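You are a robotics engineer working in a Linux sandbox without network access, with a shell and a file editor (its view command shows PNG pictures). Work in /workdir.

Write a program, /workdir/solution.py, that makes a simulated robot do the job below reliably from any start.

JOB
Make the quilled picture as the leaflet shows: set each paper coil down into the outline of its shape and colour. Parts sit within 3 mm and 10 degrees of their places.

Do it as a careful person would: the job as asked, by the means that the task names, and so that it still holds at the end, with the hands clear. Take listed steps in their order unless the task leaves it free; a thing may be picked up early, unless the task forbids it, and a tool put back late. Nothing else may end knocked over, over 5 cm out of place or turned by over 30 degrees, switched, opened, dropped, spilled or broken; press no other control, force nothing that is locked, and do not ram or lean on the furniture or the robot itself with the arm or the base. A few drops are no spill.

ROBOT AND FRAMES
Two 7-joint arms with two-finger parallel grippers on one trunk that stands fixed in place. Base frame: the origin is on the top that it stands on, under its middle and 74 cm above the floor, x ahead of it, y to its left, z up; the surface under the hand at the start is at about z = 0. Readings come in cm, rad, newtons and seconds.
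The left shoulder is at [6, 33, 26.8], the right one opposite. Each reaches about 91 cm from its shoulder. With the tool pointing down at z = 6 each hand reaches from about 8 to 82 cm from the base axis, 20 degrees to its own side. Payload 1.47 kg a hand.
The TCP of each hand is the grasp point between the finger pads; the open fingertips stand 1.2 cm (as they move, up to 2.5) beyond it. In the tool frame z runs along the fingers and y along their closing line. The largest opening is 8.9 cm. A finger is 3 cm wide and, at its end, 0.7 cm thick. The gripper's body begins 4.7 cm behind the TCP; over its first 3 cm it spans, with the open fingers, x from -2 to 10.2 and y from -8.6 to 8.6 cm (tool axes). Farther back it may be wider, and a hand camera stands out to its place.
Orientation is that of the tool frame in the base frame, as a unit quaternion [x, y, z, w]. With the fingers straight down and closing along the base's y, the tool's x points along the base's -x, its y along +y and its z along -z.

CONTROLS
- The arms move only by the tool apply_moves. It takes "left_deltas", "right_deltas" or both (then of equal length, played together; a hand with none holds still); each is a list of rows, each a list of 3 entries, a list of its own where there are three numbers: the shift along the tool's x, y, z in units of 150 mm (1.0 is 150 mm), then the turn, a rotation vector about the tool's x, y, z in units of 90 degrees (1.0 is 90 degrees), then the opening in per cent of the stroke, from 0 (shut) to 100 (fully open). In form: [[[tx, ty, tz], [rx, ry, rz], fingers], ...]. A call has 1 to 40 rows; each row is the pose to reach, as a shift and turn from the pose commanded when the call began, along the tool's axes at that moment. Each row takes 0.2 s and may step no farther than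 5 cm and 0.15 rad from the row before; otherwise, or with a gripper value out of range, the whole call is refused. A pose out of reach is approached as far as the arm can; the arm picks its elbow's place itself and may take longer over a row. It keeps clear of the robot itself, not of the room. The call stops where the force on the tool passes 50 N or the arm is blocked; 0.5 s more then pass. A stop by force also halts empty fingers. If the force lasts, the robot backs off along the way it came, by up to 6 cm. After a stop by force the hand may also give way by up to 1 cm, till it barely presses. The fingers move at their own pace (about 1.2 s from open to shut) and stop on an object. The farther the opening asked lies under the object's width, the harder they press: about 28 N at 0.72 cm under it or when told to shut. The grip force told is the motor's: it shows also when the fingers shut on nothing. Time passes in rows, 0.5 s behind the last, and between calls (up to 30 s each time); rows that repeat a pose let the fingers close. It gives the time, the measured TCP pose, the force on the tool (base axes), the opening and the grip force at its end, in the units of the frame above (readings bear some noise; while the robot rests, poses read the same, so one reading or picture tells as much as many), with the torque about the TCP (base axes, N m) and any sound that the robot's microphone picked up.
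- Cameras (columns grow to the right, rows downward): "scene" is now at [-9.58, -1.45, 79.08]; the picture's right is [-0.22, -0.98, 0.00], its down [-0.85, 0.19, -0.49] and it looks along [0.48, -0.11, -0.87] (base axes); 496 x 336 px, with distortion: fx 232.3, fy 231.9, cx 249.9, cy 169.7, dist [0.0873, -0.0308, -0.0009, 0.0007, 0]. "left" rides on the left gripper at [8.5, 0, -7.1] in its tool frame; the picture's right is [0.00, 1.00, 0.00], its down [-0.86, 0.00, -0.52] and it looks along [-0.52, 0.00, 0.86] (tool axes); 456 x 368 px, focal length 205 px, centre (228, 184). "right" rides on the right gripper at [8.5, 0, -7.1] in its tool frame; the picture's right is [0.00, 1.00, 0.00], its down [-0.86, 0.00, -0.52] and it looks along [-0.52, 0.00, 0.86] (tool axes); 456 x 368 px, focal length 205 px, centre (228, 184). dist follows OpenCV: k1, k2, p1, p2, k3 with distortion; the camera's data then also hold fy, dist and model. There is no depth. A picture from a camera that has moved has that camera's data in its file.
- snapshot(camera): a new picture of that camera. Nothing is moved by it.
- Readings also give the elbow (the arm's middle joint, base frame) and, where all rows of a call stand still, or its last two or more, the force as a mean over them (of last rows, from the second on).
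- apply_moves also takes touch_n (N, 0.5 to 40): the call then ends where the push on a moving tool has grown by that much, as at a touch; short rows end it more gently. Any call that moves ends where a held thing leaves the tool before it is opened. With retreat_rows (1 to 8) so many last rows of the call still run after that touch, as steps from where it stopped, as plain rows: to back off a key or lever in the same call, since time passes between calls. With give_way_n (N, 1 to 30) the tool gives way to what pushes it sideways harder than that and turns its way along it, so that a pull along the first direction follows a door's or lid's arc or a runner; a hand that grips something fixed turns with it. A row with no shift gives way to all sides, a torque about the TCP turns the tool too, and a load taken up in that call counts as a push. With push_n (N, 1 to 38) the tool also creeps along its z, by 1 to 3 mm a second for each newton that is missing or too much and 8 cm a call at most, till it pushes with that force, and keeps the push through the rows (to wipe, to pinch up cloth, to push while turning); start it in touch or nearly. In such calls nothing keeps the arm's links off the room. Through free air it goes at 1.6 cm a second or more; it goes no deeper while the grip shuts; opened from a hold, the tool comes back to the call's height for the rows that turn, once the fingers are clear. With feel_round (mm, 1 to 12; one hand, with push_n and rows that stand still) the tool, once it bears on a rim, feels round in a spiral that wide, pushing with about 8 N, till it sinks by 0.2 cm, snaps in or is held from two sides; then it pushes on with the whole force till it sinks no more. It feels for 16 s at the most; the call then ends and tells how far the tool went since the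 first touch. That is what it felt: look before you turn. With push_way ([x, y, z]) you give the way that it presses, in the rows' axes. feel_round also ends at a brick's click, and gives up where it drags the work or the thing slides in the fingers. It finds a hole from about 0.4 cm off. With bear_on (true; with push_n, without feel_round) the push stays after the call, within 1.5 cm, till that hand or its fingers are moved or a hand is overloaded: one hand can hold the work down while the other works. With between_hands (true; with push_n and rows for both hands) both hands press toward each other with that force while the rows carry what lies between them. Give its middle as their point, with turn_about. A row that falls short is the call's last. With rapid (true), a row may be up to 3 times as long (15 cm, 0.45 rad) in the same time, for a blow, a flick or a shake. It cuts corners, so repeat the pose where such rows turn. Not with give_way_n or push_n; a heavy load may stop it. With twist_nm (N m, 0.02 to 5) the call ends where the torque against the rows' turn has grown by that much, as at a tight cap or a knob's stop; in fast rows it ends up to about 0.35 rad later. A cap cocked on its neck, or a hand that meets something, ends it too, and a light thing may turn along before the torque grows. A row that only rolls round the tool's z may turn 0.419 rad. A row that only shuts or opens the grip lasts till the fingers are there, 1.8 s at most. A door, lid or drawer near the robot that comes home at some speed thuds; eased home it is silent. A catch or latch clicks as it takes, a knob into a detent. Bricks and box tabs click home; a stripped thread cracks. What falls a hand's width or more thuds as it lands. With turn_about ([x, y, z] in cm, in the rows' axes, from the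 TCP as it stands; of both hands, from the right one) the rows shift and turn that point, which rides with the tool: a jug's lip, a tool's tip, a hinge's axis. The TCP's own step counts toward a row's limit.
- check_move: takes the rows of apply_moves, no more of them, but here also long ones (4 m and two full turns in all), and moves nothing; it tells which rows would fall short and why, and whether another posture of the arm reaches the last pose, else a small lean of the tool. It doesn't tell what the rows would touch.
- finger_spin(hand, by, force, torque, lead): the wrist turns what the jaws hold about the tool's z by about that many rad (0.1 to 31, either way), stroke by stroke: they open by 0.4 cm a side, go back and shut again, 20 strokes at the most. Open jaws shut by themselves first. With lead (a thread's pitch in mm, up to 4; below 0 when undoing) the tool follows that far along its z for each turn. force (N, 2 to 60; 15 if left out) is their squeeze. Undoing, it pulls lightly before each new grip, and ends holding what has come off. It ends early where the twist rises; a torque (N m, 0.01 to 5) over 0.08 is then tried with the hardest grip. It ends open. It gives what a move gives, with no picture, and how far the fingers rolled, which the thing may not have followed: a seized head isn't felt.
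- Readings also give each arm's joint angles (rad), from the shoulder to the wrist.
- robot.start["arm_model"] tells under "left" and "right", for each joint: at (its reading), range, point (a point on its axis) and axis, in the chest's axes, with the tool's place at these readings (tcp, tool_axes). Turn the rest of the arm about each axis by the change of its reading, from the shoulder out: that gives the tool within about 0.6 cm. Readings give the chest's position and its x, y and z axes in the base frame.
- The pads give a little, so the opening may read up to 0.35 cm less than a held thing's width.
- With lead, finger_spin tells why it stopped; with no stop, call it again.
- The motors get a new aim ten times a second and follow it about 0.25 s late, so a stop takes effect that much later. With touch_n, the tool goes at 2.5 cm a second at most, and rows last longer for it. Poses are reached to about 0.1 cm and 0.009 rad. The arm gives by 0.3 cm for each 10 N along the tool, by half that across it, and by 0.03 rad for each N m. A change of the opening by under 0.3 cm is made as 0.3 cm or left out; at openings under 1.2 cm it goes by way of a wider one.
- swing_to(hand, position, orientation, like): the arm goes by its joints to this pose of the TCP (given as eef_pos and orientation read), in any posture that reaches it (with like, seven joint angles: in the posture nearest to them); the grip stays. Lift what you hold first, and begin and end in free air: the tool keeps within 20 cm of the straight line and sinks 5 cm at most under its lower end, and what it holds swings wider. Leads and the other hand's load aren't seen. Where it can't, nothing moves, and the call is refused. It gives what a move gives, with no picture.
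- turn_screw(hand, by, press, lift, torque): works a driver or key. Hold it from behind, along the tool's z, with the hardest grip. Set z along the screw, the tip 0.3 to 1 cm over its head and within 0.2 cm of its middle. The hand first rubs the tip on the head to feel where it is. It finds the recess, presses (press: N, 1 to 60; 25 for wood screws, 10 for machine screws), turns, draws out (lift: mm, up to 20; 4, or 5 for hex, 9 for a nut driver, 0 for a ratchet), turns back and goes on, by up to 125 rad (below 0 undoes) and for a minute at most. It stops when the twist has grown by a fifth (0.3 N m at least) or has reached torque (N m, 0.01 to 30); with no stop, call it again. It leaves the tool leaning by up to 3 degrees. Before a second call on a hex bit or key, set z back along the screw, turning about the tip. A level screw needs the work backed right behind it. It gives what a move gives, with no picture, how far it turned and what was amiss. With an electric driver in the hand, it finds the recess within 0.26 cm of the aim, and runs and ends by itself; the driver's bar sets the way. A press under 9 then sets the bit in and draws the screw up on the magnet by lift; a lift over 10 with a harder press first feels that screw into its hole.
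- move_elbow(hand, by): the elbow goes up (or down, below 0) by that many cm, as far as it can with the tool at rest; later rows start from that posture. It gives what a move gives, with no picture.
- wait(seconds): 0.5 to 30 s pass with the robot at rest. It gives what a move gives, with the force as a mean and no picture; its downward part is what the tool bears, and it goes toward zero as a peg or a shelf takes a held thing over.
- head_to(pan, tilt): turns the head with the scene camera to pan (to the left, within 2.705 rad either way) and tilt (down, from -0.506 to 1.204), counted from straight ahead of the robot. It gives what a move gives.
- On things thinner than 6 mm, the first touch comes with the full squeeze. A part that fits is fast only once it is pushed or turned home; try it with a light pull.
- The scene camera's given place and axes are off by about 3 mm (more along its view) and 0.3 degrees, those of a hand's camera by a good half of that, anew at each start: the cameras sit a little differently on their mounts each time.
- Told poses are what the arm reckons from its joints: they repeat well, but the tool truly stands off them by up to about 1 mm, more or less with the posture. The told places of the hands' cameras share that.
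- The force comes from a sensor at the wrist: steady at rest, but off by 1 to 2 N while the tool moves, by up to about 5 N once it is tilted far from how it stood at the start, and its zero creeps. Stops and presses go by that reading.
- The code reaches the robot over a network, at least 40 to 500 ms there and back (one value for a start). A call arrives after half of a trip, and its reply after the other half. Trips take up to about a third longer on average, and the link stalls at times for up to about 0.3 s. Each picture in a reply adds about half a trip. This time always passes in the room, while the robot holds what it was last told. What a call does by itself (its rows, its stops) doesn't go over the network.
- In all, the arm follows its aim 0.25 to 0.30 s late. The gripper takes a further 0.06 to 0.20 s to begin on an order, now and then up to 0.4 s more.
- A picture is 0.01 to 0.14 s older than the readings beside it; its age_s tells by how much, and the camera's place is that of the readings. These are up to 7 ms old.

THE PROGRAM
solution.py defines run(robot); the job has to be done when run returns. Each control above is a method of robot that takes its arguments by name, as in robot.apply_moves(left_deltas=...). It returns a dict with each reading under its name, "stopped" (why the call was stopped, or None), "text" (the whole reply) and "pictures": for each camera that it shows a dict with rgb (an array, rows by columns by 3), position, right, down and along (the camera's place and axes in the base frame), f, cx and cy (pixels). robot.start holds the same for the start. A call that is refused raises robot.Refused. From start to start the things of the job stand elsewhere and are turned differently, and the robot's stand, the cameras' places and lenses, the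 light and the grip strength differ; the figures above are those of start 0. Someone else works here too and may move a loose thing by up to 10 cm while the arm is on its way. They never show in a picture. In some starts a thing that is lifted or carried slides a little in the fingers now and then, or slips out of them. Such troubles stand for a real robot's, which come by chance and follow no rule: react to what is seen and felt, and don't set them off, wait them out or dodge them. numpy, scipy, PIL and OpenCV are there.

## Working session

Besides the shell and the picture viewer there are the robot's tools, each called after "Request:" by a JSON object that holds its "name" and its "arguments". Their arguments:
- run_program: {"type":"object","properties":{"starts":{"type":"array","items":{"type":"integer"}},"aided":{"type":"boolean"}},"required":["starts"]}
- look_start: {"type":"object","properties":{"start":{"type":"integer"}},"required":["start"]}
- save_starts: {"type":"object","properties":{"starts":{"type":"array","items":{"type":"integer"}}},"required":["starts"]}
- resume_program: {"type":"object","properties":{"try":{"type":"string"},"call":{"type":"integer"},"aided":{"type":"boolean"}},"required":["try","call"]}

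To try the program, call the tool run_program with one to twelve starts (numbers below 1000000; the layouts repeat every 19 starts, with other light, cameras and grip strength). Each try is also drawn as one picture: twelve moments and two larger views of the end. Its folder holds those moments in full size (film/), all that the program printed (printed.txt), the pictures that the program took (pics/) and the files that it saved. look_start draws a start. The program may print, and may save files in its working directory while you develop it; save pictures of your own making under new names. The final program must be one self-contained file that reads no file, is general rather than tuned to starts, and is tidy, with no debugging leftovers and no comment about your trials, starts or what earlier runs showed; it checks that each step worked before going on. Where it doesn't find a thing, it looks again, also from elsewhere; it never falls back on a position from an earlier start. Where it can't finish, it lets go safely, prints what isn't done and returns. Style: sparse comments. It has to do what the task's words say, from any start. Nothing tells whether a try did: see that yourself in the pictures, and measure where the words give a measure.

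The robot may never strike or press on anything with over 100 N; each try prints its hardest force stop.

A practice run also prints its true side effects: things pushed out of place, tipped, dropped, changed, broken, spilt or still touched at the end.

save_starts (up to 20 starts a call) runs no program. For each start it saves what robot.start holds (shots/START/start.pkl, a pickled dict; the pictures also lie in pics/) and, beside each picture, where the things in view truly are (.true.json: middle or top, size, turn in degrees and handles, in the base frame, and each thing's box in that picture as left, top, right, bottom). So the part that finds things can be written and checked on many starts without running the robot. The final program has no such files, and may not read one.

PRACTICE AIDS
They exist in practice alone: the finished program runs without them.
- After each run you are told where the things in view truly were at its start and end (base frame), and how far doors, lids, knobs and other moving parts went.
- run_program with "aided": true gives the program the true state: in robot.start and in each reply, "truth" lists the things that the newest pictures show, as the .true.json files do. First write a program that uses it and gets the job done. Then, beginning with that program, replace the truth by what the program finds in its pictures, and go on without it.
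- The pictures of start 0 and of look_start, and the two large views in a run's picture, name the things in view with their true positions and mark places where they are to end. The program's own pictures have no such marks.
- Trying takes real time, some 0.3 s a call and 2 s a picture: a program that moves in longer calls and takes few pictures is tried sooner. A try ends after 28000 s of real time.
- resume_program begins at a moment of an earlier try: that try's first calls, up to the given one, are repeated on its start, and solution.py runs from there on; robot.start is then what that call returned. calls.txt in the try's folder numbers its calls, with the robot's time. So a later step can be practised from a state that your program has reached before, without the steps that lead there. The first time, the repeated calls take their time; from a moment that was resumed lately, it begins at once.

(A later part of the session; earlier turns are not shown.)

Request:
{"name": "run_program", "arguments": {"starts": [19,21,22,23,25,34,35,36,37,31], "aided": true}}

```text
start 19: the program ran to its end; ended at 562 s after 387 calls; force stops 0; side effects: none; picture: runs/025_start19/film.png
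truly, at the start (base frame, cm): framed quilling board middle [34.5, -6.1, 1.6], turned -92.0 degrees; brown round coil middle [38.9, 27.7, 1.3], turned -95.0 degrees; yellow petal coil middle [42.7, 12.4, 1.3], turned 93.0 degrees; orange petal coil middle [45.5, 20.3, 1.3], turned 106.0 degrees; yellow petal coil middle [31.7, 13.5, 1.3], turned -97.0 degrees; orange petal coil middle [37.1, -32.9, 1.3], turned 88.0 degrees; yellow petal coil middle [36.9, -40.1, 1.3], turned -83.0 degrees; orange petal coil middle [48.3, -9.8, 1.3], turned -118.0 degrees; yellow petal coil middle [46.8, -23.5, 1.3], turned 6.0 degrees; green leaf coil middle [38.4, 13.3, 1.3], turned 77.0 degrees; green leaf coil middle [25.1, 20.9, 1.3], turned -73.0 degrees; purple oval coil middle [43.9, -33.1, 1.3], turned 67.0 degrees; blue wing coil middle [22.4, -30.5, 1.3], turned -99.0 degrees; blue wing coil middle [34.8, -23.5, 1.3], turned -176.0 degrees; pink wing coil middle [38.7, 20.5, 1.3], turned -105.0 degrees; pink wing coil middle [30.3, -32.7, 1.3], turned 108.0 degrees
truly, at the end (base frame, cm): framed quilling board middle [34.5, -6.1, 1.6], turned -92.0 degrees; brown round coil middle [36.7, -1.3, 2.9], turned 173.0 degrees; orange petal coil middle [35.2, 2.4, 2.9], turned 111.0 degrees; yellow petal coil middle [38.3, 2.3, 2.9], turned 66.0 degrees; orange petal coil middle [40.4, 0.1, 2.9], turned 21.0 degrees; yellow petal coil middle [35.1, -5.0, 2.9], turned -114.0 degrees; orange petal coil middle [32.9, -2.7, 2.9], turned -159.0 degrees; yellow petal coil middle [40.2, -3.0, 2.9], turned -24.0 degrees; orange petal coil middle [38.1, -5.1, 2.9], turned -70.0 degrees; yellow petal coil middle [33.0, 0.2, 2.9], turned 157.0 degrees; green leaf coil middle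 [28.1, 1.8, 2.9], turned 73.0 degrees; green leaf coil middle [27.9, -4.1, 2.9], turned -76.0 degrees; purple oval coil middle [38.4, -12.8, 2.9], turned 163.0 degrees; blue wing coil middle [40.5, -10.5, 2.9], turned 45.0 degrees; blue wing coil middle [39.0, -15.8, 2.9], turned -79.0 degrees; pink wing coil middle [36.1, -14.4, 2.9], turned -144.0 degrees
All coils sit in their outlines.
{'EXAMINE': 1, 'MISS': 5, 'set_down': 4, '] swing': 5} sim 562s cpu 29s calls 388

start 21: the program ran to its end; ended at 634 s after 441 calls; force stops 0; side effects: none; picture: runs/025_start21/film.png
truly, at the start (base frame, cm): framed quilling board middle [30.1, -4.7, 1.6], turned -91.0 degrees; brown round coil middle [33.8, 29.2, 1.3], turned -94.0 degrees; yellow petal coil middle [40.5, 14.7, 1.3], turned -71.0 degrees; orange petal coil middle [40.5, 21.9, 1.3], turned 107.0 degrees; yellow petal coil middle [26.9, 14.9, 1.3], turned -96.0 degrees; orange petal coil middle [33.2, -31.4, 1.3], turned 89.0 degrees; yellow petal coil middle [33.1, -38.6, 1.3], turned -82.0 degrees; orange petal coil middle [43.6, -24.5, 1.3], turned 118.0 degrees; yellow petal coil middle [26.4, -24.1, 1.3], turned -88.0 degrees; green leaf coil middle [33.7, 14.8, 1.3], turned 78.0 degrees; green leaf coil middle [20.1, 22.1, 1.3], turned -72.0 degrees; purple oval coil middle [40.0, -31.5, 1.3], turned 68.0 degrees; blue wing coil middle [20.0, -26.9, 1.3], turned -170.0 degrees; blue wing coil middle [33.2, -24.2, 1.3], turned 108.0 degrees; pink wing coil middle [33.7, 22.0, 1.3], turned -104.0 degrees; pink wing coil middle [26.4, -31.3, 1.3], turned 109.0 degrees
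truly, at the end (base frame, cm): framed quilling board middle [30.1, -4.7, 1.6], turned -91.0 degrees; brown round coil middle [32.1, 0.1, 2.9], turned -75.0 degrees; orange petal coil middle [35.8, 1.6, 2.9], turned 22.0 degrees; yellow petal coil middle [28.4, 1.7, 2.9], turned 157.0 degrees; orange petal coil middle [30.6, 3.8, 2.9], turned 112.0 degrees; yellow petal coil middle [30.5, -3.5, 2.9], turned -113.0 degrees; orange petal coil middle [28.4, -1.4, 2.9], turned -158.0 degrees; yellow petal coil middle [33.7, 3.7, 2.9], turned 66.0 degrees; orange petal coil middle [33.7, -3.6, 2.9], turned -68.0 degrees; yellow petal coil middle [35.8, -1.4, 2.9], turned -23.0 degrees; green leaf coil middle [23.6, 3.1, 2.9], turned -106.0 degrees; green leaf coil middle [23.5, -2.8, 2.9], turned -76.0 degrees; purple oval coil middle [34.0, -11.3, 2.9], turned 164.0 degrees; blue wing coil middle [34.7, -14.3, 2.9], turned -78.0 degrees; blue wing coil middle [36.1, -9.0, 2.9], turned 46.0 degrees; pink wing coil middle [31.7, -13.0, 2.9], turned -143.0 degrees
All coils sit in their outlines.
{'EXAMINE': 1, 'MISS': 2, 'SLID': 4, 'set_down': 10, '] swing': 3} sim 634s cpu 36s calls 442

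start 22: the program ran to its end; ended at 619 s after 411 calls; force stops 0; side effects: none; picture: runs/025_start22/film.png
truly, at the start (base frame, cm): framed quilling board middle [34.5, 6.0, 1.6], turned -90.0 degrees; brown round coil middle [37.9, 39.9, 1.3], turned -93.0 degrees; orange petal coil middle [31.1, -27.9, 1.3], turned 114.0 degrees; yellow petal coil middle [42.0, 24.8, 1.3], turned 141.0 degrees; orange petal coil middle [44.7, 32.7, 1.3], turned 107.0 degrees; yellow petal coil middle [31.1, 25.5, 1.3], turned -95.0 degrees; orange petal coil middle [37.9, -20.7, 1.3], turned 90.0 degrees; yellow petal coil middle [37.9, -27.9, 1.3], turned -81.0 degrees; orange petal coil middle [47.2, -11.4, 1.3], turned 38.0 degrees; yellow petal coil middle [32.7, -13.7, 1.3], turned -79.0 degrees; green leaf coil middle [35.9, 26.8, 1.3], turned 98.0 degrees; green leaf coil middle [24.3, 32.7, 1.3], turned -71.0 degrees; purple oval coil middle [44.7, -20.7, 1.3], turned 68.0 degrees; blue wing coil middle [22.0, -17.0, 1.3], turned -23.0 degrees; blue wing coil middle [37.9, -13.5, 1.3], turned 109.0 degrees; pink wing coil middle [37.9, 32.7, 1.3], turned -104.0 degrees
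truly, at the end (base frame, cm): framed quilling board middle [34.5, 6.0, 1.6], turned -90.0 degrees; brown round coil middle [36.5, 10.8, 2.9], turned 177.0 degrees; orange petal coil middle [32.8, 9.3, 2.9], turned -157.0 degrees; yellow petal coil middle [32.8, 12.3, 2.9], turned 157.0 degrees; orange petal coil middle [38.0, 7.1, 2.9], turned -67.0 degrees; yellow petal coil middle [35.0, 7.1, 2.9], turned -112.0 degrees; orange petal coil middle [35.0, 14.5, 2.9], turned 112.0 degrees; yellow petal coil middle [38.0, 14.5, 2.9], turned 67.0 degrees; orange petal coil middle [40.2, 12.4, 2.9], turned 22.0 degrees; yellow petal coil middle [40.1, 9.3, 2.9], turned -23.0 degrees; green leaf coil middle [27.9, 13.8, 2.9], turned 75.0 degrees; green leaf coil middle [27.9, 7.7, 2.9], turned 105.0 degrees; purple oval coil middle [38.6, -0.5, 2.9], turned 165.0 degrees; blue wing coil middle [39.2, -3.6, 2.9], turned -81.0 degrees; blue wing coil middle [40.7, 1.7, 2.9], turned 48.0 degrees; pink wing coil middle [36.3, -2.3, 2.9], turned -143.0 degrees
[45 71s] STOP apply_moves stopped in row 17 (right hand): the held thing left the tool; the commanded pose is now the measured one
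All coils sit in their outlines.
{'EXAMINE': 1, 'LOST': 1, 'MISS': 1, 'SHORT': 1, 'SLID': 3, 'set_down': 8, '] swing': 3} sim 619s cpu 38s calls 412

start 23: the program ran to its end; ended at 792 s after 459 calls; force stops 0; side effects: none; picture: runs/025_start23/film.png
truly, at the start (base frame, cm): framed quilling board middle [29.9, 5.7, 1.6], turned -91.0 degrees; brown round coil middle [33.9, 39.5, 1.3], turned -94.0 degrees; orange petal coil middle [26.0, -28.2, 1.3], turned 113.0 degrees; yellow petal coil middle [38.8, 24.3, 1.3], turned -116.0 degrees; orange petal coil middle [40.6, 32.2, 1.3], turned 106.0 degrees; yellow petal coil middle [28.0, 26.7, 1.3], turned 43.0 degrees; orange petal coil middle [32.9, -21.1, 1.3], turned 89.0 degrees; yellow petal coil middle [32.8, -28.3, 1.3], turned -82.0 degrees; orange petal coil middle [26.7, -15.5, 1.3], turned 125.0 degrees; yellow petal coil middle [43.8, 6.3, 1.3], turned 101.0 degrees; green leaf coil middle [43.8, 13.8, 1.3], turned 102.0 degrees; green leaf coil middle [20.2, 32.5, 1.3], turned -72.0 degrees; purple oval coil middle [39.7, -21.2, 1.3], turned 67.0 degrees; blue wing coil middle [18.0, -26.2, 1.3], turned 66.0 degrees; blue wing coil middle [33.4, -15.6, 1.3], turned -62.0 degrees; pink wing coil middle [33.8, 32.3, 1.3], turned -105.0 degrees
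truly, at the end (base frame, cm): framed quilling board middle [29.9, 5.6, 1.6], turned -91.0 degrees; brown round coil middle [31.9, 10.4, 2.9], turned -106.0 degrees; orange petal coil middle [33.4, 6.6, 2.9], turned -69.0 degrees; yellow petal coil middle [30.4, 6.7, 2.9], turned -113.0 degrees; orange petal coil middle [35.7, 11.8, 2.9], turned 22.0 degrees; yellow petal coil middle [35.6, 8.7, 2.9], turned -24.0 degrees; orange petal coil middle [30.5, 14.1, 2.9], turned 111.0 degrees; yellow petal coil middle [33.5, 14.0, 3.2], turned 68.0 degrees; orange petal coil middle [28.2, 8.9, 2.9], turned -158.0 degrees; yellow petal coil middle [28.3, 12.0, 2.9], turned 156.0 degrees; green leaf coil middle [23.4, 13.4, 2.9], turned 74.0 degrees; green leaf coil middle [23.3, 7.4, 2.9], turned -76.0 degrees; purple oval coil middle [33.8, -1.1, 2.9], turned 164.0 degrees; blue wing coil middle [35.9, 1.2, 2.9], turned 46.0 degrees; blue wing coil middle [34.4, -4.1, 2.9], turned -78.0 degrees; pink wing coil middle [31.5, -2.7, 2.9], turned -143.0 degrees
[144 258s] STOP apply_moves stopped in row 15 (right hand): the held thing left the tool; the commanded pose is now the measured one
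All coils sit in their outlines.
{'FAILED': 1, 'EXAMINE': 1, 'LOST': 1, 'MISS': 4, 'SLID': 1, 'set_down': 9, '] swing': 4} sim 792s cpu 43s calls 460

start 25: the program ran to its end; ended at 626 s after 398 calls; force stops 0; side effects: none; picture: runs/025_start25/film.png
truly, at the start (base frame, cm): framed quilling board middle [34.5, 1.0, 1.6], turned -90.0 degrees; brown round coil middle [37.9, 34.9, 1.3], turned -93.0 degrees; orange petal coil middle [31.1, -32.9, 1.3], turned 114.0 degrees; yellow petal coil middle [44.7, 20.5, 1.3], turned -70.0 degrees; orange petal coil middle [44.7, 27.7, 1.3], turned 107.0 degrees; yellow petal coil middle [31.1, 20.5, 1.3], turned -95.0 degrees; orange petal coil middle [37.9, -25.7, 1.3], turned 90.0 degrees; yellow petal coil middle [37.9, -32.9, 1.3], turned -81.0 degrees; orange petal coil middle [46.8, -20.6, 1.3], turned -152.0 degrees; yellow petal coil middle [31.1, -18.5, 1.3], turned -87.0 degrees; green leaf coil middle [40.2, 21.3, 1.3], turned 91.0 degrees; green leaf coil middle [24.3, 27.7, 1.3], turned -71.0 degrees; purple oval coil middle [44.7, -25.7, 1.3], turned 68.0 degrees; blue wing coil middle [8.1, -17.2, 0.8], turned -87.0 degrees; blue wing coil middle [36.5, -20.3, 1.3], turned -31.0 degrees; pink wing coil middle [37.9, 27.7, 1.3], turned -104.0 degrees
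truly, at the end (base frame, cm): framed quilling board middle [34.5, 1.0, 1.6], turned -90.0 degrees; brown round coil middle [36.6, 5.8, 2.9], turned -103.0 degrees; orange petal coil middle [32.8, 4.2, 2.9], turned -158.0 degrees; yellow petal coil middle [38.0, 9.4, 2.9], turned 67.0 degrees; orange petal coil middle [40.2, 7.3, 2.9], turned 22.0 degrees; yellow petal coil middle [32.9, 7.4, 2.9], turned 158.0 degrees; orange petal coil middle [35.0, 9.5, 2.9], turned 112.0 degrees; yellow petal coil middle [40.2, 4.3, 2.9], turned -22.0 degrees; orange petal coil middle [38.1, 2.1, 2.9], turned -67.0 degrees; yellow petal coil middle [34.9, 2.2, 2.9], turned -112.0 degrees; green leaf coil middle [27.9, 8.6, 2.9], turned 75.0 degrees; green leaf coil middle [27.9, 2.7, 2.9], turned 105.0 degrees; purple oval coil middle [38.6, -5.6, 2.9], turned 165.0 degrees; blue wing coil middle [39.2, -8.6, 2.9], turned -77.0 degrees; blue wing coil middle [40.6, -3.3, 2.9], turned 48.0 degrees; pink wing coil middle [37.4, -3.0, 2.9], turned 113.0 degrees
Stopped early: Stuck('the mat has no free place')
Not done, these outlines are still empty: red
{'MISS': 3, 'NOT SEATED': 1, 'SHORT': 24, 'SLID': 1, 'set_down': 4, '] swing': 1} sim 626s cpu 29s calls 399

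start 34: the program ran to its end; ended at 689 s after 419 calls; force stops 0; side effects: none; picture: runs/025_start34/film.png
truly, at the start (base frame, cm): framed quilling board middle [34.5, -4.0, 1.6], turned -90.0 degrees; brown round coil middle [37.9, 29.9, 1.3], turned -93.0 degrees; orange petal coil middle [31.1, -37.9, 1.3], turned 114.0 degrees; yellow petal coil middle [45.8, 17.0, 1.3], turned 3.0 degrees; orange petal coil middle [44.7, 22.7, 1.3], turned 107.0 degrees; yellow petal coil middle [30.5, 16.5, 1.3], turned -63.0 degrees; orange petal coil middle [37.9, -30.7, 1.3], turned 90.0 degrees; yellow petal coil middle [37.9, -37.9, 1.3], turned -81.0 degrees; orange petal coil middle [47.9, -18.3, 1.3], turned -94.0 degrees; yellow petal coil middle [32.6, -21.5, 1.3], turned 166.0 degrees; green leaf coil middle [36.6, 16.5, 1.3], turned -33.0 degrees; green leaf coil middle [24.3, 22.7, 1.3], turned -71.0 degrees; purple oval coil middle [44.7, -30.7, 1.3], turned 68.0 degrees; blue wing coil middle [22.6, -39.8, 1.3], turned 98.0 degrees; blue wing coil middle [41.0, -25.0, 1.3], turned -116.0 degrees; pink wing coil middle [37.9, 22.7, 1.3], turned -104.0 degrees
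truly, at the end (base frame, cm): framed quilling board middle [34.5, -4.0, 1.6], turned -90.0 degrees; brown round coil middle [36.4, 0.8, 2.9], turned 177.0 degrees; orange petal coil middle [38.0, -2.8, 2.9], turned -67.0 degrees; yellow petal coil middle [38.1, 4.5, 2.9], turned 68.0 degrees; orange petal coil middle [35.0, 4.5, 2.9], turned 113.0 degrees; yellow petal coil middle [35.1, -2.8, 3.2], turned -112.0 degrees; orange petal coil middle [32.8, -0.7, 2.9], turned -158.0 degrees; yellow petal coil middle [40.3, -0.7, 2.9], turned -23.0 degrees; orange petal coil middle [40.2, 2.3, 2.9], turned 22.0 degrees; yellow petal coil middle [32.8, 2.4, 2.9], turned 157.0 degrees; green leaf coil middle [27.9, -2.3, 2.9], turned -75.0 degrees; green leaf coil middle [27.9, 3.7, 2.9], turned -105.0 degrees; purple oval coil middle [38.5, -10.6, 2.9], turned 166.0 degrees; blue wing coil middle [40.7, -8.3, 2.9], turned 47.0 degrees; blue wing coil middle [39.2, -13.6, 2.9], turned -77.0 degrees; pink wing coil middle [36.3, -12.2, 2.9], turned -143.0 degrees
All coils sit in their outlines.
{'EXAMINE': 1, 'MISS': 2, 'NOT SEATED': 1, 'SLID': 1, 'set_down': 9, '] swing': 4} sim 689s cpu 31s calls 420

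start 35: the program ran to its end; ended at 594 s after 394 calls; force stops 0; side effects: none; picture: runs/025_start35/film.png
truly, at the start (base frame, cm): framed quilling board middle [29.5, -4.0, 1.6], turned -90.0 degrees; brown round coil middle [32.9, 29.9, 1.3], turned -93.0 degrees; orange petal coil middle [26.1, -37.9, 1.3], turned 114.0 degrees; yellow petal coil middle [39.7, 15.5, 1.3], turned -70.0 degrees; orange petal coil middle [39.7, 22.7, 1.3], turned 107.0 degrees; yellow petal coil middle [26.3, 17.9, 1.3], turned -81.0 degrees; orange petal coil middle [32.9, -30.7, 1.3], turned 90.0 degrees; yellow petal coil middle [32.9, -37.9, 1.3], turned -81.0 degrees; orange petal coil middle [43.5, -5.8, 1.3], turned 93.0 degrees; yellow petal coil middle [25.7, -21.5, 1.3], turned -1.0 degrees; green leaf coil middle [31.5, 14.8, 1.3], turned 144.0 degrees; green leaf coil middle [19.3, 22.7, 1.3], turned -71.0 degrees; purple oval coil middle [39.7, -30.7, 1.3], turned 68.0 degrees; blue wing coil middle [21.8, -26.0, 1.3], turned 114.0 degrees; blue wing coil middle [32.9, -23.5, 1.3], turned 109.0 degrees; pink wing coil middle [32.9, 22.7, 1.3], turned -104.0 degrees
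truly, at the end (base frame, cm): framed quilling board middle [29.5, -4.0, 1.6], turned -90.0 degrees; brown round coil middle [31.5, 0.8, 2.9], turned -124.0 degrees; orange petal coil middle [33.0, -2.9, 2.9], turned -68.0 degrees; yellow petal coil middle [27.8, 2.3, 2.9], turned 157.0 degrees; orange petal coil middle [35.2, 2.4, 2.9], turned 23.0 degrees; yellow petal coil middle [30.0, -2.9, 2.9], turned -112.0 degrees; orange petal coil middle [27.9, -0.7, 2.9], turned -158.0 degrees; yellow petal coil middle [33.0, 4.5, 2.9], turned 68.0 degrees; orange petal coil middle [29.9, 4.6, 2.9], turned 113.0 degrees; yellow petal coil middle [35.2, -0.7, 2.9], turned -23.0 degrees; green leaf coil middle [22.9, -2.3, 2.9], turned 105.0 degrees; green leaf coil middle [23.0, 3.7, 2.9], turned -105.0 degrees; purple oval coil middle [33.5, -10.5, 2.9], turned 165.0 degrees; blue wing coil middle [34.2, -13.6, 2.9], turned -77.0 degrees; blue wing coil middle [35.7, -8.3, 2.9], turned 47.0 degrees; pink wing coil middle [31.3, -12.2, 2.9], turned -142.0 degrees
All coils sit in their outlines.
{'EXAMINE': 1, 'MISS': 4, 'set_down': 6} sim 594s cpu 31s calls 395

start 36: the program ran to its end; ended at 608 s after 333 calls; force stops 0; side effects: none; picture: runs/025_start36/film.png
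truly, at the start (base frame, cm): framed quilling board middle [34.4, -14.5, 1.6], turned -89.0 degrees; brown round coil middle [37.5, 19.5, 1.3], turned -93.0 degrees; orange petal coil middle [31.4, -48.4, 1.3], turned 114.0 degrees; yellow petal coil middle [47.2, 5.1, 1.3], turned 78.0 degrees; orange petal coil middle [44.3, 12.3, 1.3], turned 108.0 degrees; yellow petal coil middle [33.5, 4.9, 1.3], turned 176.0 degrees; orange petal coil middle [38.1, -41.1, 1.3], turned 90.0 degrees; yellow petal coil middle [38.2, -48.3, 1.3], turned -81.0 degrees; orange petal coil middle [46.2, -30.5, 1.3], turned -5.0 degrees; yellow petal coil middle [31.2, -34.0, 1.3], turned -87.0 degrees; green leaf coil middle [38.4, 3.3, 1.3], turned 78.0 degrees; green leaf coil middle [23.9, 12.1, 1.3], turned -70.0 degrees; purple oval coil middle [44.9, -41.1, 1.3], turned 69.0 degrees; blue wing coil middle [25.9, -46.5, 1.3], turned -153.0 degrees; blue wing coil middle [36.2, -35.2, 1.3], turned -140.0 degrees; pink wing coil middle [37.5, 12.3, 1.3], turned -103.0 degrees
truly, at the end (base frame, cm): framed quilling board middle [34.4, -14.5, 1.6], turned -89.0 degrees; brown round coil middle [36.4, -9.7, 2.9], turned 178.0 degrees; orange petal coil middle [32.7, -11.2, 2.9], turned -157.0 degrees; yellow petal coil middle [34.9, -13.4, 2.9], turned -112.0 degrees; orange petal coil middle [34.8, -6.0, 2.9], turned 113.0 degrees; yellow petal coil middle [32.7, -8.1, 2.9], turned 158.0 degrees; orange petal coil middle [37.9, -13.4, 2.9], turned -66.0 degrees; yellow petal coil middle [37.9, -6.0, 2.9], turned 67.0 degrees; orange petal coil middle [40.0, -8.1, 2.9], turned 23.0 degrees; yellow petal coil middle [40.1, -11.1, 2.9], turned -23.0 degrees; green leaf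 coil middle [27.8, -6.9, 2.9], turned 75.0 degrees; green leaf coil middle [27.9, -12.9, 2.9], turned -74.0 degrees; purple oval coil middle [38.6, -21.0, 2.9], turned 166.0 degrees; blue wing coil middle [39.2, -24.1, 2.9], turned -76.0 degrees; blue wing coil middle [40.6, -18.7, 2.9], turned 47.0 degrees; pink wing coil middle [36.3, -22.8, 2.9], turned -142.0 degrees
All coils sit in their outlines.
{'MISS': 3, 'set_down': 2, '] swing': 3} sim 608s cpu 21s calls 334

start 37: the program ran to its end; ended at 669 s after 371 calls; force stops 0; side effects: none; picture: runs/025_start37/film.png
truly, at the start (base frame, cm): framed quilling board middle [34.5, -14.6, 1.6], turned -90.0 degrees; brown round coil middle [37.8, 19.3, 1.3], turned -93.0 degrees; orange petal coil middle [31.3, -48.6, 1.3], turned 114.0 degrees; yellow petal coil middle [44.6, 4.9, 1.3], turned -70.0 degrees; orange petal coil middle [44.6, 12.1, 1.3], turned 107.0 degrees; yellow petal coil middle [31.0, 4.8, 1.3], turned -95.0 degrees; orange petal coil middle [38.0, -41.3, 1.3], turned 90.0 degrees; yellow petal coil middle [38.1, -48.5, 1.3], turned -81.0 degrees; orange petal coil middle [43.4, -34.6, 1.3], turned 128.0 degrees; yellow petal coil middle [31.2, -34.2, 1.3], turned -87.0 degrees; green leaf coil middle [39.4, 4.4, 1.3], turned -52.0 degrees; green leaf coil middle [24.2, 12.0, 1.3], turned -71.0 degrees; purple oval coil middle [44.8, -41.3, 1.3], turned 68.0 degrees; blue wing coil middle [21.3, -43.6, 1.3], turned 121.0 degrees; blue wing coil middle [38.0, -34.1, 1.3], turned 109.0 degrees; pink wing coil middle [37.8, 12.1, 1.3], turned -103.0 degrees
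truly, at the end (base frame, cm): framed quilling board middle [34.5, -14.7, 1.6], turned -90.0 degrees; brown round coil middle [36.6, -9.8, 2.9], turned -123.0 degrees; orange petal coil middle [38.1, -13.5, 2.9], turned -67.0 degrees; yellow petal coil middle [35.0, -13.5, 2.9], turned -112.0 degrees; orange petal coil middle [40.2, -8.3, 2.9], turned 23.0 degrees; yellow petal coil middle [32.8, -8.4, 2.9], turned 158.0 degrees; orange petal coil middle [35.0, -6.1, 2.9], turned 113.0 degrees; yellow petal coil middle [40.2, -11.4, 2.9], turned -22.0 degrees; orange petal coil middle [32.8, -11.4, 2.9], turned -158.0 degrees; yellow petal coil middle [38.0, -6.2, 2.9], turned 68.0 degrees; green leaf coil middle [27.8, -7.0, 2.9], turned -105.0 degrees; green leaf coil middle [27.9, -13.0, 2.9], turned -75.0 degrees; purple oval coil middle [38.6, -21.2, 2.9], turned 165.0 degrees; blue wing coil middle [40.7, -18.9, 2.9], turned 47.0 degrees; blue wing coil middle [39.3, -24.2, 2.9], turned -77.0 degrees; pink wing coil middle [36.3, -23.0, 2.9], turned -142.0 degrees
All coils sit in their outlines.
{'EXAMINE': 1, 'MISS': 3, 'SLID': 1, 'set_down': 4, '] swing': 4} sim 669s cpu 29s calls 372

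start 31: the program ran to its end; ended at 522 s after 377 calls; force stops 0; side effects: none; picture: runs/025_start31/film.png
truly, at the start (base frame, cm): framed quilling board middle [30.7, 9.2, 1.6], turned -177.0 degrees; brown round coil middle [34.0, 41.1, 1.3], turned -94.0 degrees; orange petal coil middle [26.7, -26.7, 1.3], turned 113.0 degrees; yellow petal coil middle [39.7, 25.2, 1.3], turned -118.0 degrees; orange petal coil middle [40.7, 33.8, 1.3], turned 107.0 degrees; yellow petal coil middle [27.1, 26.7, 1.3], turned -96.0 degrees; orange petal coil middle [33.5, -19.5, 1.3], turned 89.0 degrees; yellow petal coil middle [33.5, -26.7, 1.3], turned -82.0 degrees; orange petal coil middle [40.3, -6.5, 1.3], turned 90.0 degrees; yellow petal coil middle [26.8, -12.3, 1.3], turned -88.0 degrees; green leaf coil middle [32.7, 24.0, 1.3], turned -161.0 degrees; green leaf coil middle [20.3, 34.0, 1.3], turned -71.0 degrees; purple oval coil middle [40.3, -19.6, 1.3], turned 68.0 degrees; blue wing coil middle [16.7, -29.9, 1.3], turned -93.0 degrees; blue wing coil middle [36.1, -13.3, 1.3], turned -15.0 degrees; pink wing coil middle [33.9, 33.9, 1.3], turned -104.0 degrees
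truly, at the end (base frame, cm): framed quilling board middle [30.6, 9.2, 1.6], turned -177.0 degrees; brown round coil middle [35.5, 7.5, 2.9], turned -90.0 degrees; orange petal coil middle [31.9, 5.7, 2.9], turned -154.0 degrees; yellow petal coil middle [34.2, 3.7, 2.9], turned -109.0 degrees; orange petal coil middle [39.1, 9.2, 2.9], turned 26.0 degrees; yellow petal coil middle [31.8, 8.7, 2.9], turned 161.0 degrees; orange petal coil middle [37.3, 3.9, 2.9], turned -64.0 degrees; yellow petal coil middle [36.8, 11.2, 2.9], turned 71.0 degrees; orange petal coil middle [33.8, 11.0, 2.9], turned 115.0 degrees; yellow petal coil middle [39.3, 6.2, 2.9], turned -20.0 degrees; green leaf coil middle [32.0, 15.8, 2.9], turned -162.0 degrees; green leaf coil middle [37.9, 16.2, 2.9], turned 168.0 degrees; purple oval coil middle [24.3, 4.8, 2.9], turned 78.0 degrees; blue wing coil middle [21.4, 4.0, 2.9], turned -164.0 degrees; blue wing coil middle [26.7, 2.9, 2.9], turned -40.0 degrees; pink wing coil middle [26.8, 6.1, 2.9], turned 26.0 degrees
All coils sit in their outlines.
{'SLID': 1, 'set_down': 5, '] swing': 3} sim 522s cpu 32s calls 378
```

```bash
cd /workdir; ls; wc -l src/*.py; cat src/a_kit.py
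```

```text
ba.pkl
ba.py
base.py
build.py
c.sh
c1.pkl
c2.pkl
cal0.pkl
dev.py
dev_tail.py
devlog.py
exp1.py
exp2.py
exp3.py
exp4.py
exp5.py
exp6.py
exp7.py
exp8.py
explore1.py
explore2.py
explore3.py
explore4.py
explore5.py
f.sh
geo.py
hover.pkl
kin.py
lib.py
mkres.py
moves.pkl
nog.pkl
pics
runs
scene19.pkl
shots
slid.pkl
solution.py
src
src_011
src_013
src_014
src_021
src_022
src_023
src_024
src_025
src_v1
start0
sub.py
t1.py
t10.py
t11.py
t12.py
t13.py
t14.py
t15.py
t16.py
t17.py
t18.py
t19.py
t2.py
t20.py
t21.py
t22.py
t23.py
t24.py
t25.py
t26.py
t27.py
t28.py
t29.py
t3.py
t30.py
t31.py
t32.py
t33.py
t34.py
t35.py
t36.py
t37.py
t38.py
t39.py
t4.py
t40.py
t41.py
t42.py
t43.py
t44.py
t45.py
t46.py
t47.py
t48.py
t49.py
t5.py
t50.py
t51.py
t52.py
t53.py
t54.py
t55.py
t56.py
t57.py
t58.py
t6.py
t60.py
t61.py
t62.py
t63.py
t64.py
t65.py
t66.py
t7.py
t8.py
t9.py
tr.sh
tt.py
v
  177 src/a_kit.py
  417 src/b_vision.py
  169 src/c_spot.py
  179 src/d_table.py
  260 src/e_hand.py
  229 src/f_plan.py
  426 src/g_job.py
 1857 total
"""Makes the quilled picture: each coil is picked up, lined up by the hand camera and set into its outline.

Lengths are in cm and angles in rad. Poses are 4 x 4 matrices in the base frame unless named otherwise.
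"""
import contextlib
import copy
import itertools
import math
from collections import Counter, namedtuple
from functools import lru_cache

import cv2
import numpy as np
from scipy.spatial.transform import Rotation

# ---------------------------------------------------------------- the kit

Kind = namedtuple('Kind', 'form length width tint')
KINDS = {
    'brown': Kind('round', 2.28, 2.28, (0.457, 0.31, 0.233)),
    'orange': Kind('petal', 4.2, 2.0, (0.59, 0.289, 0.121)),
    'yellow': Kind('petal', 4.2, 2.0, (0.493, 0.40, 0.107)),
    'green': Kind('leaf', 4.2, 1.8, (0.26, 0.497, 0.243)),
    'purple': Kind('oval', 3.36, 1.28, (0.31, 0.215, 0.475)),
    'blue': Kind('wing', 3.35, 2.1, (0.16, 0.275, 0.565)),
    'pink': Kind('wing', 2.55, 1.6, (0.453, 0.224, 0.323)),
    'red': Kind('round', 1.68, 1.68, (0.625, 0.18, 0.195)),
}
LEAFLET_STEPS = (('brown',), ('orange',), ('yellow',), ('green',), ('purple',), ('pink', 'blue'), ('red',))

# Outlines in the board's frame: colour, centre of the widest part, and direction away from the point (degrees).
OUTLINES = [('brown', -4.8, 2.0, 0.0)] + [
    (('orange', 'yellow')[k % 2], -4.8 + 5.05 * math.cos(math.radians(22.5 + 45 * k)),
     2.0 + 5.05 * math.sin(math.radians(22.5 + 45 * k)), 22.5 + 45 * k) for k in range(8)] + [
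    ('green', -7.7, -6.6, -15.0), ('green', -1.7, -6.6, 15.0), ('purple', 6.6, 4.0, 75.0),
    ('blue', 3.907, 6.507, 137.2), ('blue', 10.186, 4.825, 12.8), ('pink', 3.628, 2.747, -157.2),
    ('pink', 8.548, 1.429, -52.8), ('red', 4.0, -4.0, 0.0), ('red', 7.3, -3.2, 0.0), ('red', 10.0, -5.4, 0.0)]

COIL_HEIGHT = 1.6
BOARD_SIZE, FRAME_WIDTH = (26.8, 20.8), 1.455
CANVAS_Z, RIM_Z, FRAME_Z = 2.1, 2.7, 2.62
RIM_OFFSET, RIM_HALF = 0.165, 0.115
TRAY_SIZE, TRAY_RIM_WIDTH = (29.8, 79.0), 0.7
MAT_Z, TRAY_RIM_Z = 0.5, 1.5
GREY, CANVAS, RIM = (0.333, 0.333, 0.333), (0.344, 0.338, 0.318), (0.43, 0.355, 0.215)
FRAME, WOOD, SHADED_BROWN = (0.44, 0.313, 0.247), (0.395, 0.343, 0.262), (0.52, 0.302, 0.178)


# ---------------------------------------------------------------- geometry

def wrap(angle):
    return (angle + math.pi) % (2 * math.pi) - math.pi


def unit(v):
    v = np.asarray(v, float)
    return v / (np.linalg.norm(v, axis=-1, keepdims=True) + 1e-9)


def rigid(shift=(0, 0, 0), turn=(0, 0, 0)):
    T = np.eye(4)
    T[:3, :3] = cv2.Rodrigues(np.array(turn, float))[0]
    T[:3, 3] = shift
    return T


TURNED_OVER = rigid(turn=(math.pi, 0, 0))


def flat(x, y, z, yaw):
    return rigid((x, y, z), (0, 0, yaw))


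def raised(T, height):
    return rigid((0, 0, height)) @ T


def inverse(T):
    return np.linalg.inv(T)


def carry(T, points):
    return np.asarray(points, float) @ T[:3, :3].T + T[:3, 3]


def twist(T):
    return np.r_[T[:3, 3], Rotation.from_matrix(T[:3, :3]).as_rotvec()]


def heading(T):
    return math.atan2(T[1, 0], T[0, 0])


def lean(T):
    return math.acos(min(1.0, abs(T[2, 2])))


def apart(A, B):
    return float(np.linalg.norm(A[:2, 3] - B[:2, 3]))


def at_height(points, z):
    return np.c_[points[:, :2], np.full(len(points), z)]


def box(x0, x1, y0, y1, z0, z1):
    return np.array([(x, y, z) for z in (z0, z1) for x, y in ((x0, y0), (x1, y0), (x1, y1), (x0, y1))], float)


@lru_cache(maxsize=None)
def contour(colour, grow=0.0, count=0):
    """Points and normals round a coil's shape, about the centre of its widest part: corners, or evenly spaced."""
    form, length, width, _ = KINDS[colour]
    t = np.linspace(0, 1, 401)
    if form == 'leaf':
        x = length * (t - 0.5)
        radius = (length ** 2 + width ** 2) / (4 * width)
        side = np.c_[x, np.sqrt(radius ** 2 - x ** 2) - radius + width / 2]
    elif form in ('petal', 'wing'):
        r, reach = width / 2, length - width / 2
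        tangent = np.array([-r / reach, math.sqrt(1 - (r / reach) ** 2)])
        bulge = 0.28 * t * (1 - t) * (form == 'petal')
        side = np.vstack([r * np.c_[np.cos(np.pi * t), np.sin(np.pi * t)],
                          np.outer(1 - t, [-reach, 0]) + np.outer(r * t + bulge, tangent)])
    else:
        side = np.c_[length / 2 * np.cos(np.pi * t), width / 2 * np.sin(np.pi * t)]
    shape = np.vstack([side, side * [1, -1]])
    a = np.linspace(0, 2 * np.pi, 720 if count else 72, endpoint=False)
    normals = np.c_[np.cos(a), np.sin(a)]
    points = shape[(normals @ shape.T).argmax(1)] + grow * normals
    if count:
        ring = np.c_[points, normals][np.r_[:len(a), 0]]
        arc = np.r_[0, np.cumsum(np.linalg.norm(np.diff(ring[:, :2], axis=0), axis=1) + 1e-9)]
        ring = np.stack([np.interp((np.arange(count) + 0.5) * arc[-1] / count, arc, c) for c in ring.T], 1)
        points, normals = ring[:, :2], unit(ring[:, 2:])
    return at_height(points, 0), at_height(normals, 0)


@lru_cache(maxsize=None)
def prism(colour):
    ring = contour(colour)[0]
    return np.vstack([at_height(ring, -COIL_HEIGHT / 2), at_height(ring, COIL_HEIGHT / 2)])


def seat(index):
    """Pose of a coil that sits in its outline, in the board's frame."""
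    _, x, y, degrees = OUTLINES[index]
    return flat(x, y, CANVAS_Z + COIL_HEIGHT / 2, math.radians(degrees))


@lru_cache(maxsize=None)
def rim_lines():
    """Points along the middle of every rim's top, with their normals, in the board's frame."""
    points, normals = [], []
    for index, (colour, *_) in enumerate(OUTLINES):
        ring, out = contour(colour, RIM_OFFSET, int(8 + 8 * KINDS[colour].length))
        points.append(at_height(carry(seat(index), ring), RIM_Z))
        normals.append(out @ seat(index)[:3, :3].T)
    return np.vstack(points), np.vstack(normals)


CAMERA_MOUNT = rigid((8.51, 0, -7.035), (-0.4262, -0.4262, 1.5285))


def fingertip(opening):
    """How far the fingertips stand beyond the TCP."""
    return 2.48 - 1.28 * (max(opening - 1, 0) / 7.87) ** 2.8


def finger_boxes(opening):
    """The pads, the thicker roots and the links of both fingers, in the tool frame."""
    tip, half = fingertip(opening), opening / 2
    sizes = ((1.5, 0.0, 0.7, 0.0, 3.8), (1.5, 0.4, 1.3, 1.5, 4.0), (1.8, 0.0, 2.6, 3.2, 6.0), (1.8, 0.0, 6.0, 5.0, 8.0))
    return [box(-x, x, side * (half + y0), side * (half + y1), tip - z0, tip - z1)
            for x, y0, y1, z0, z1 in sizes for side in (1, -1)]
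```

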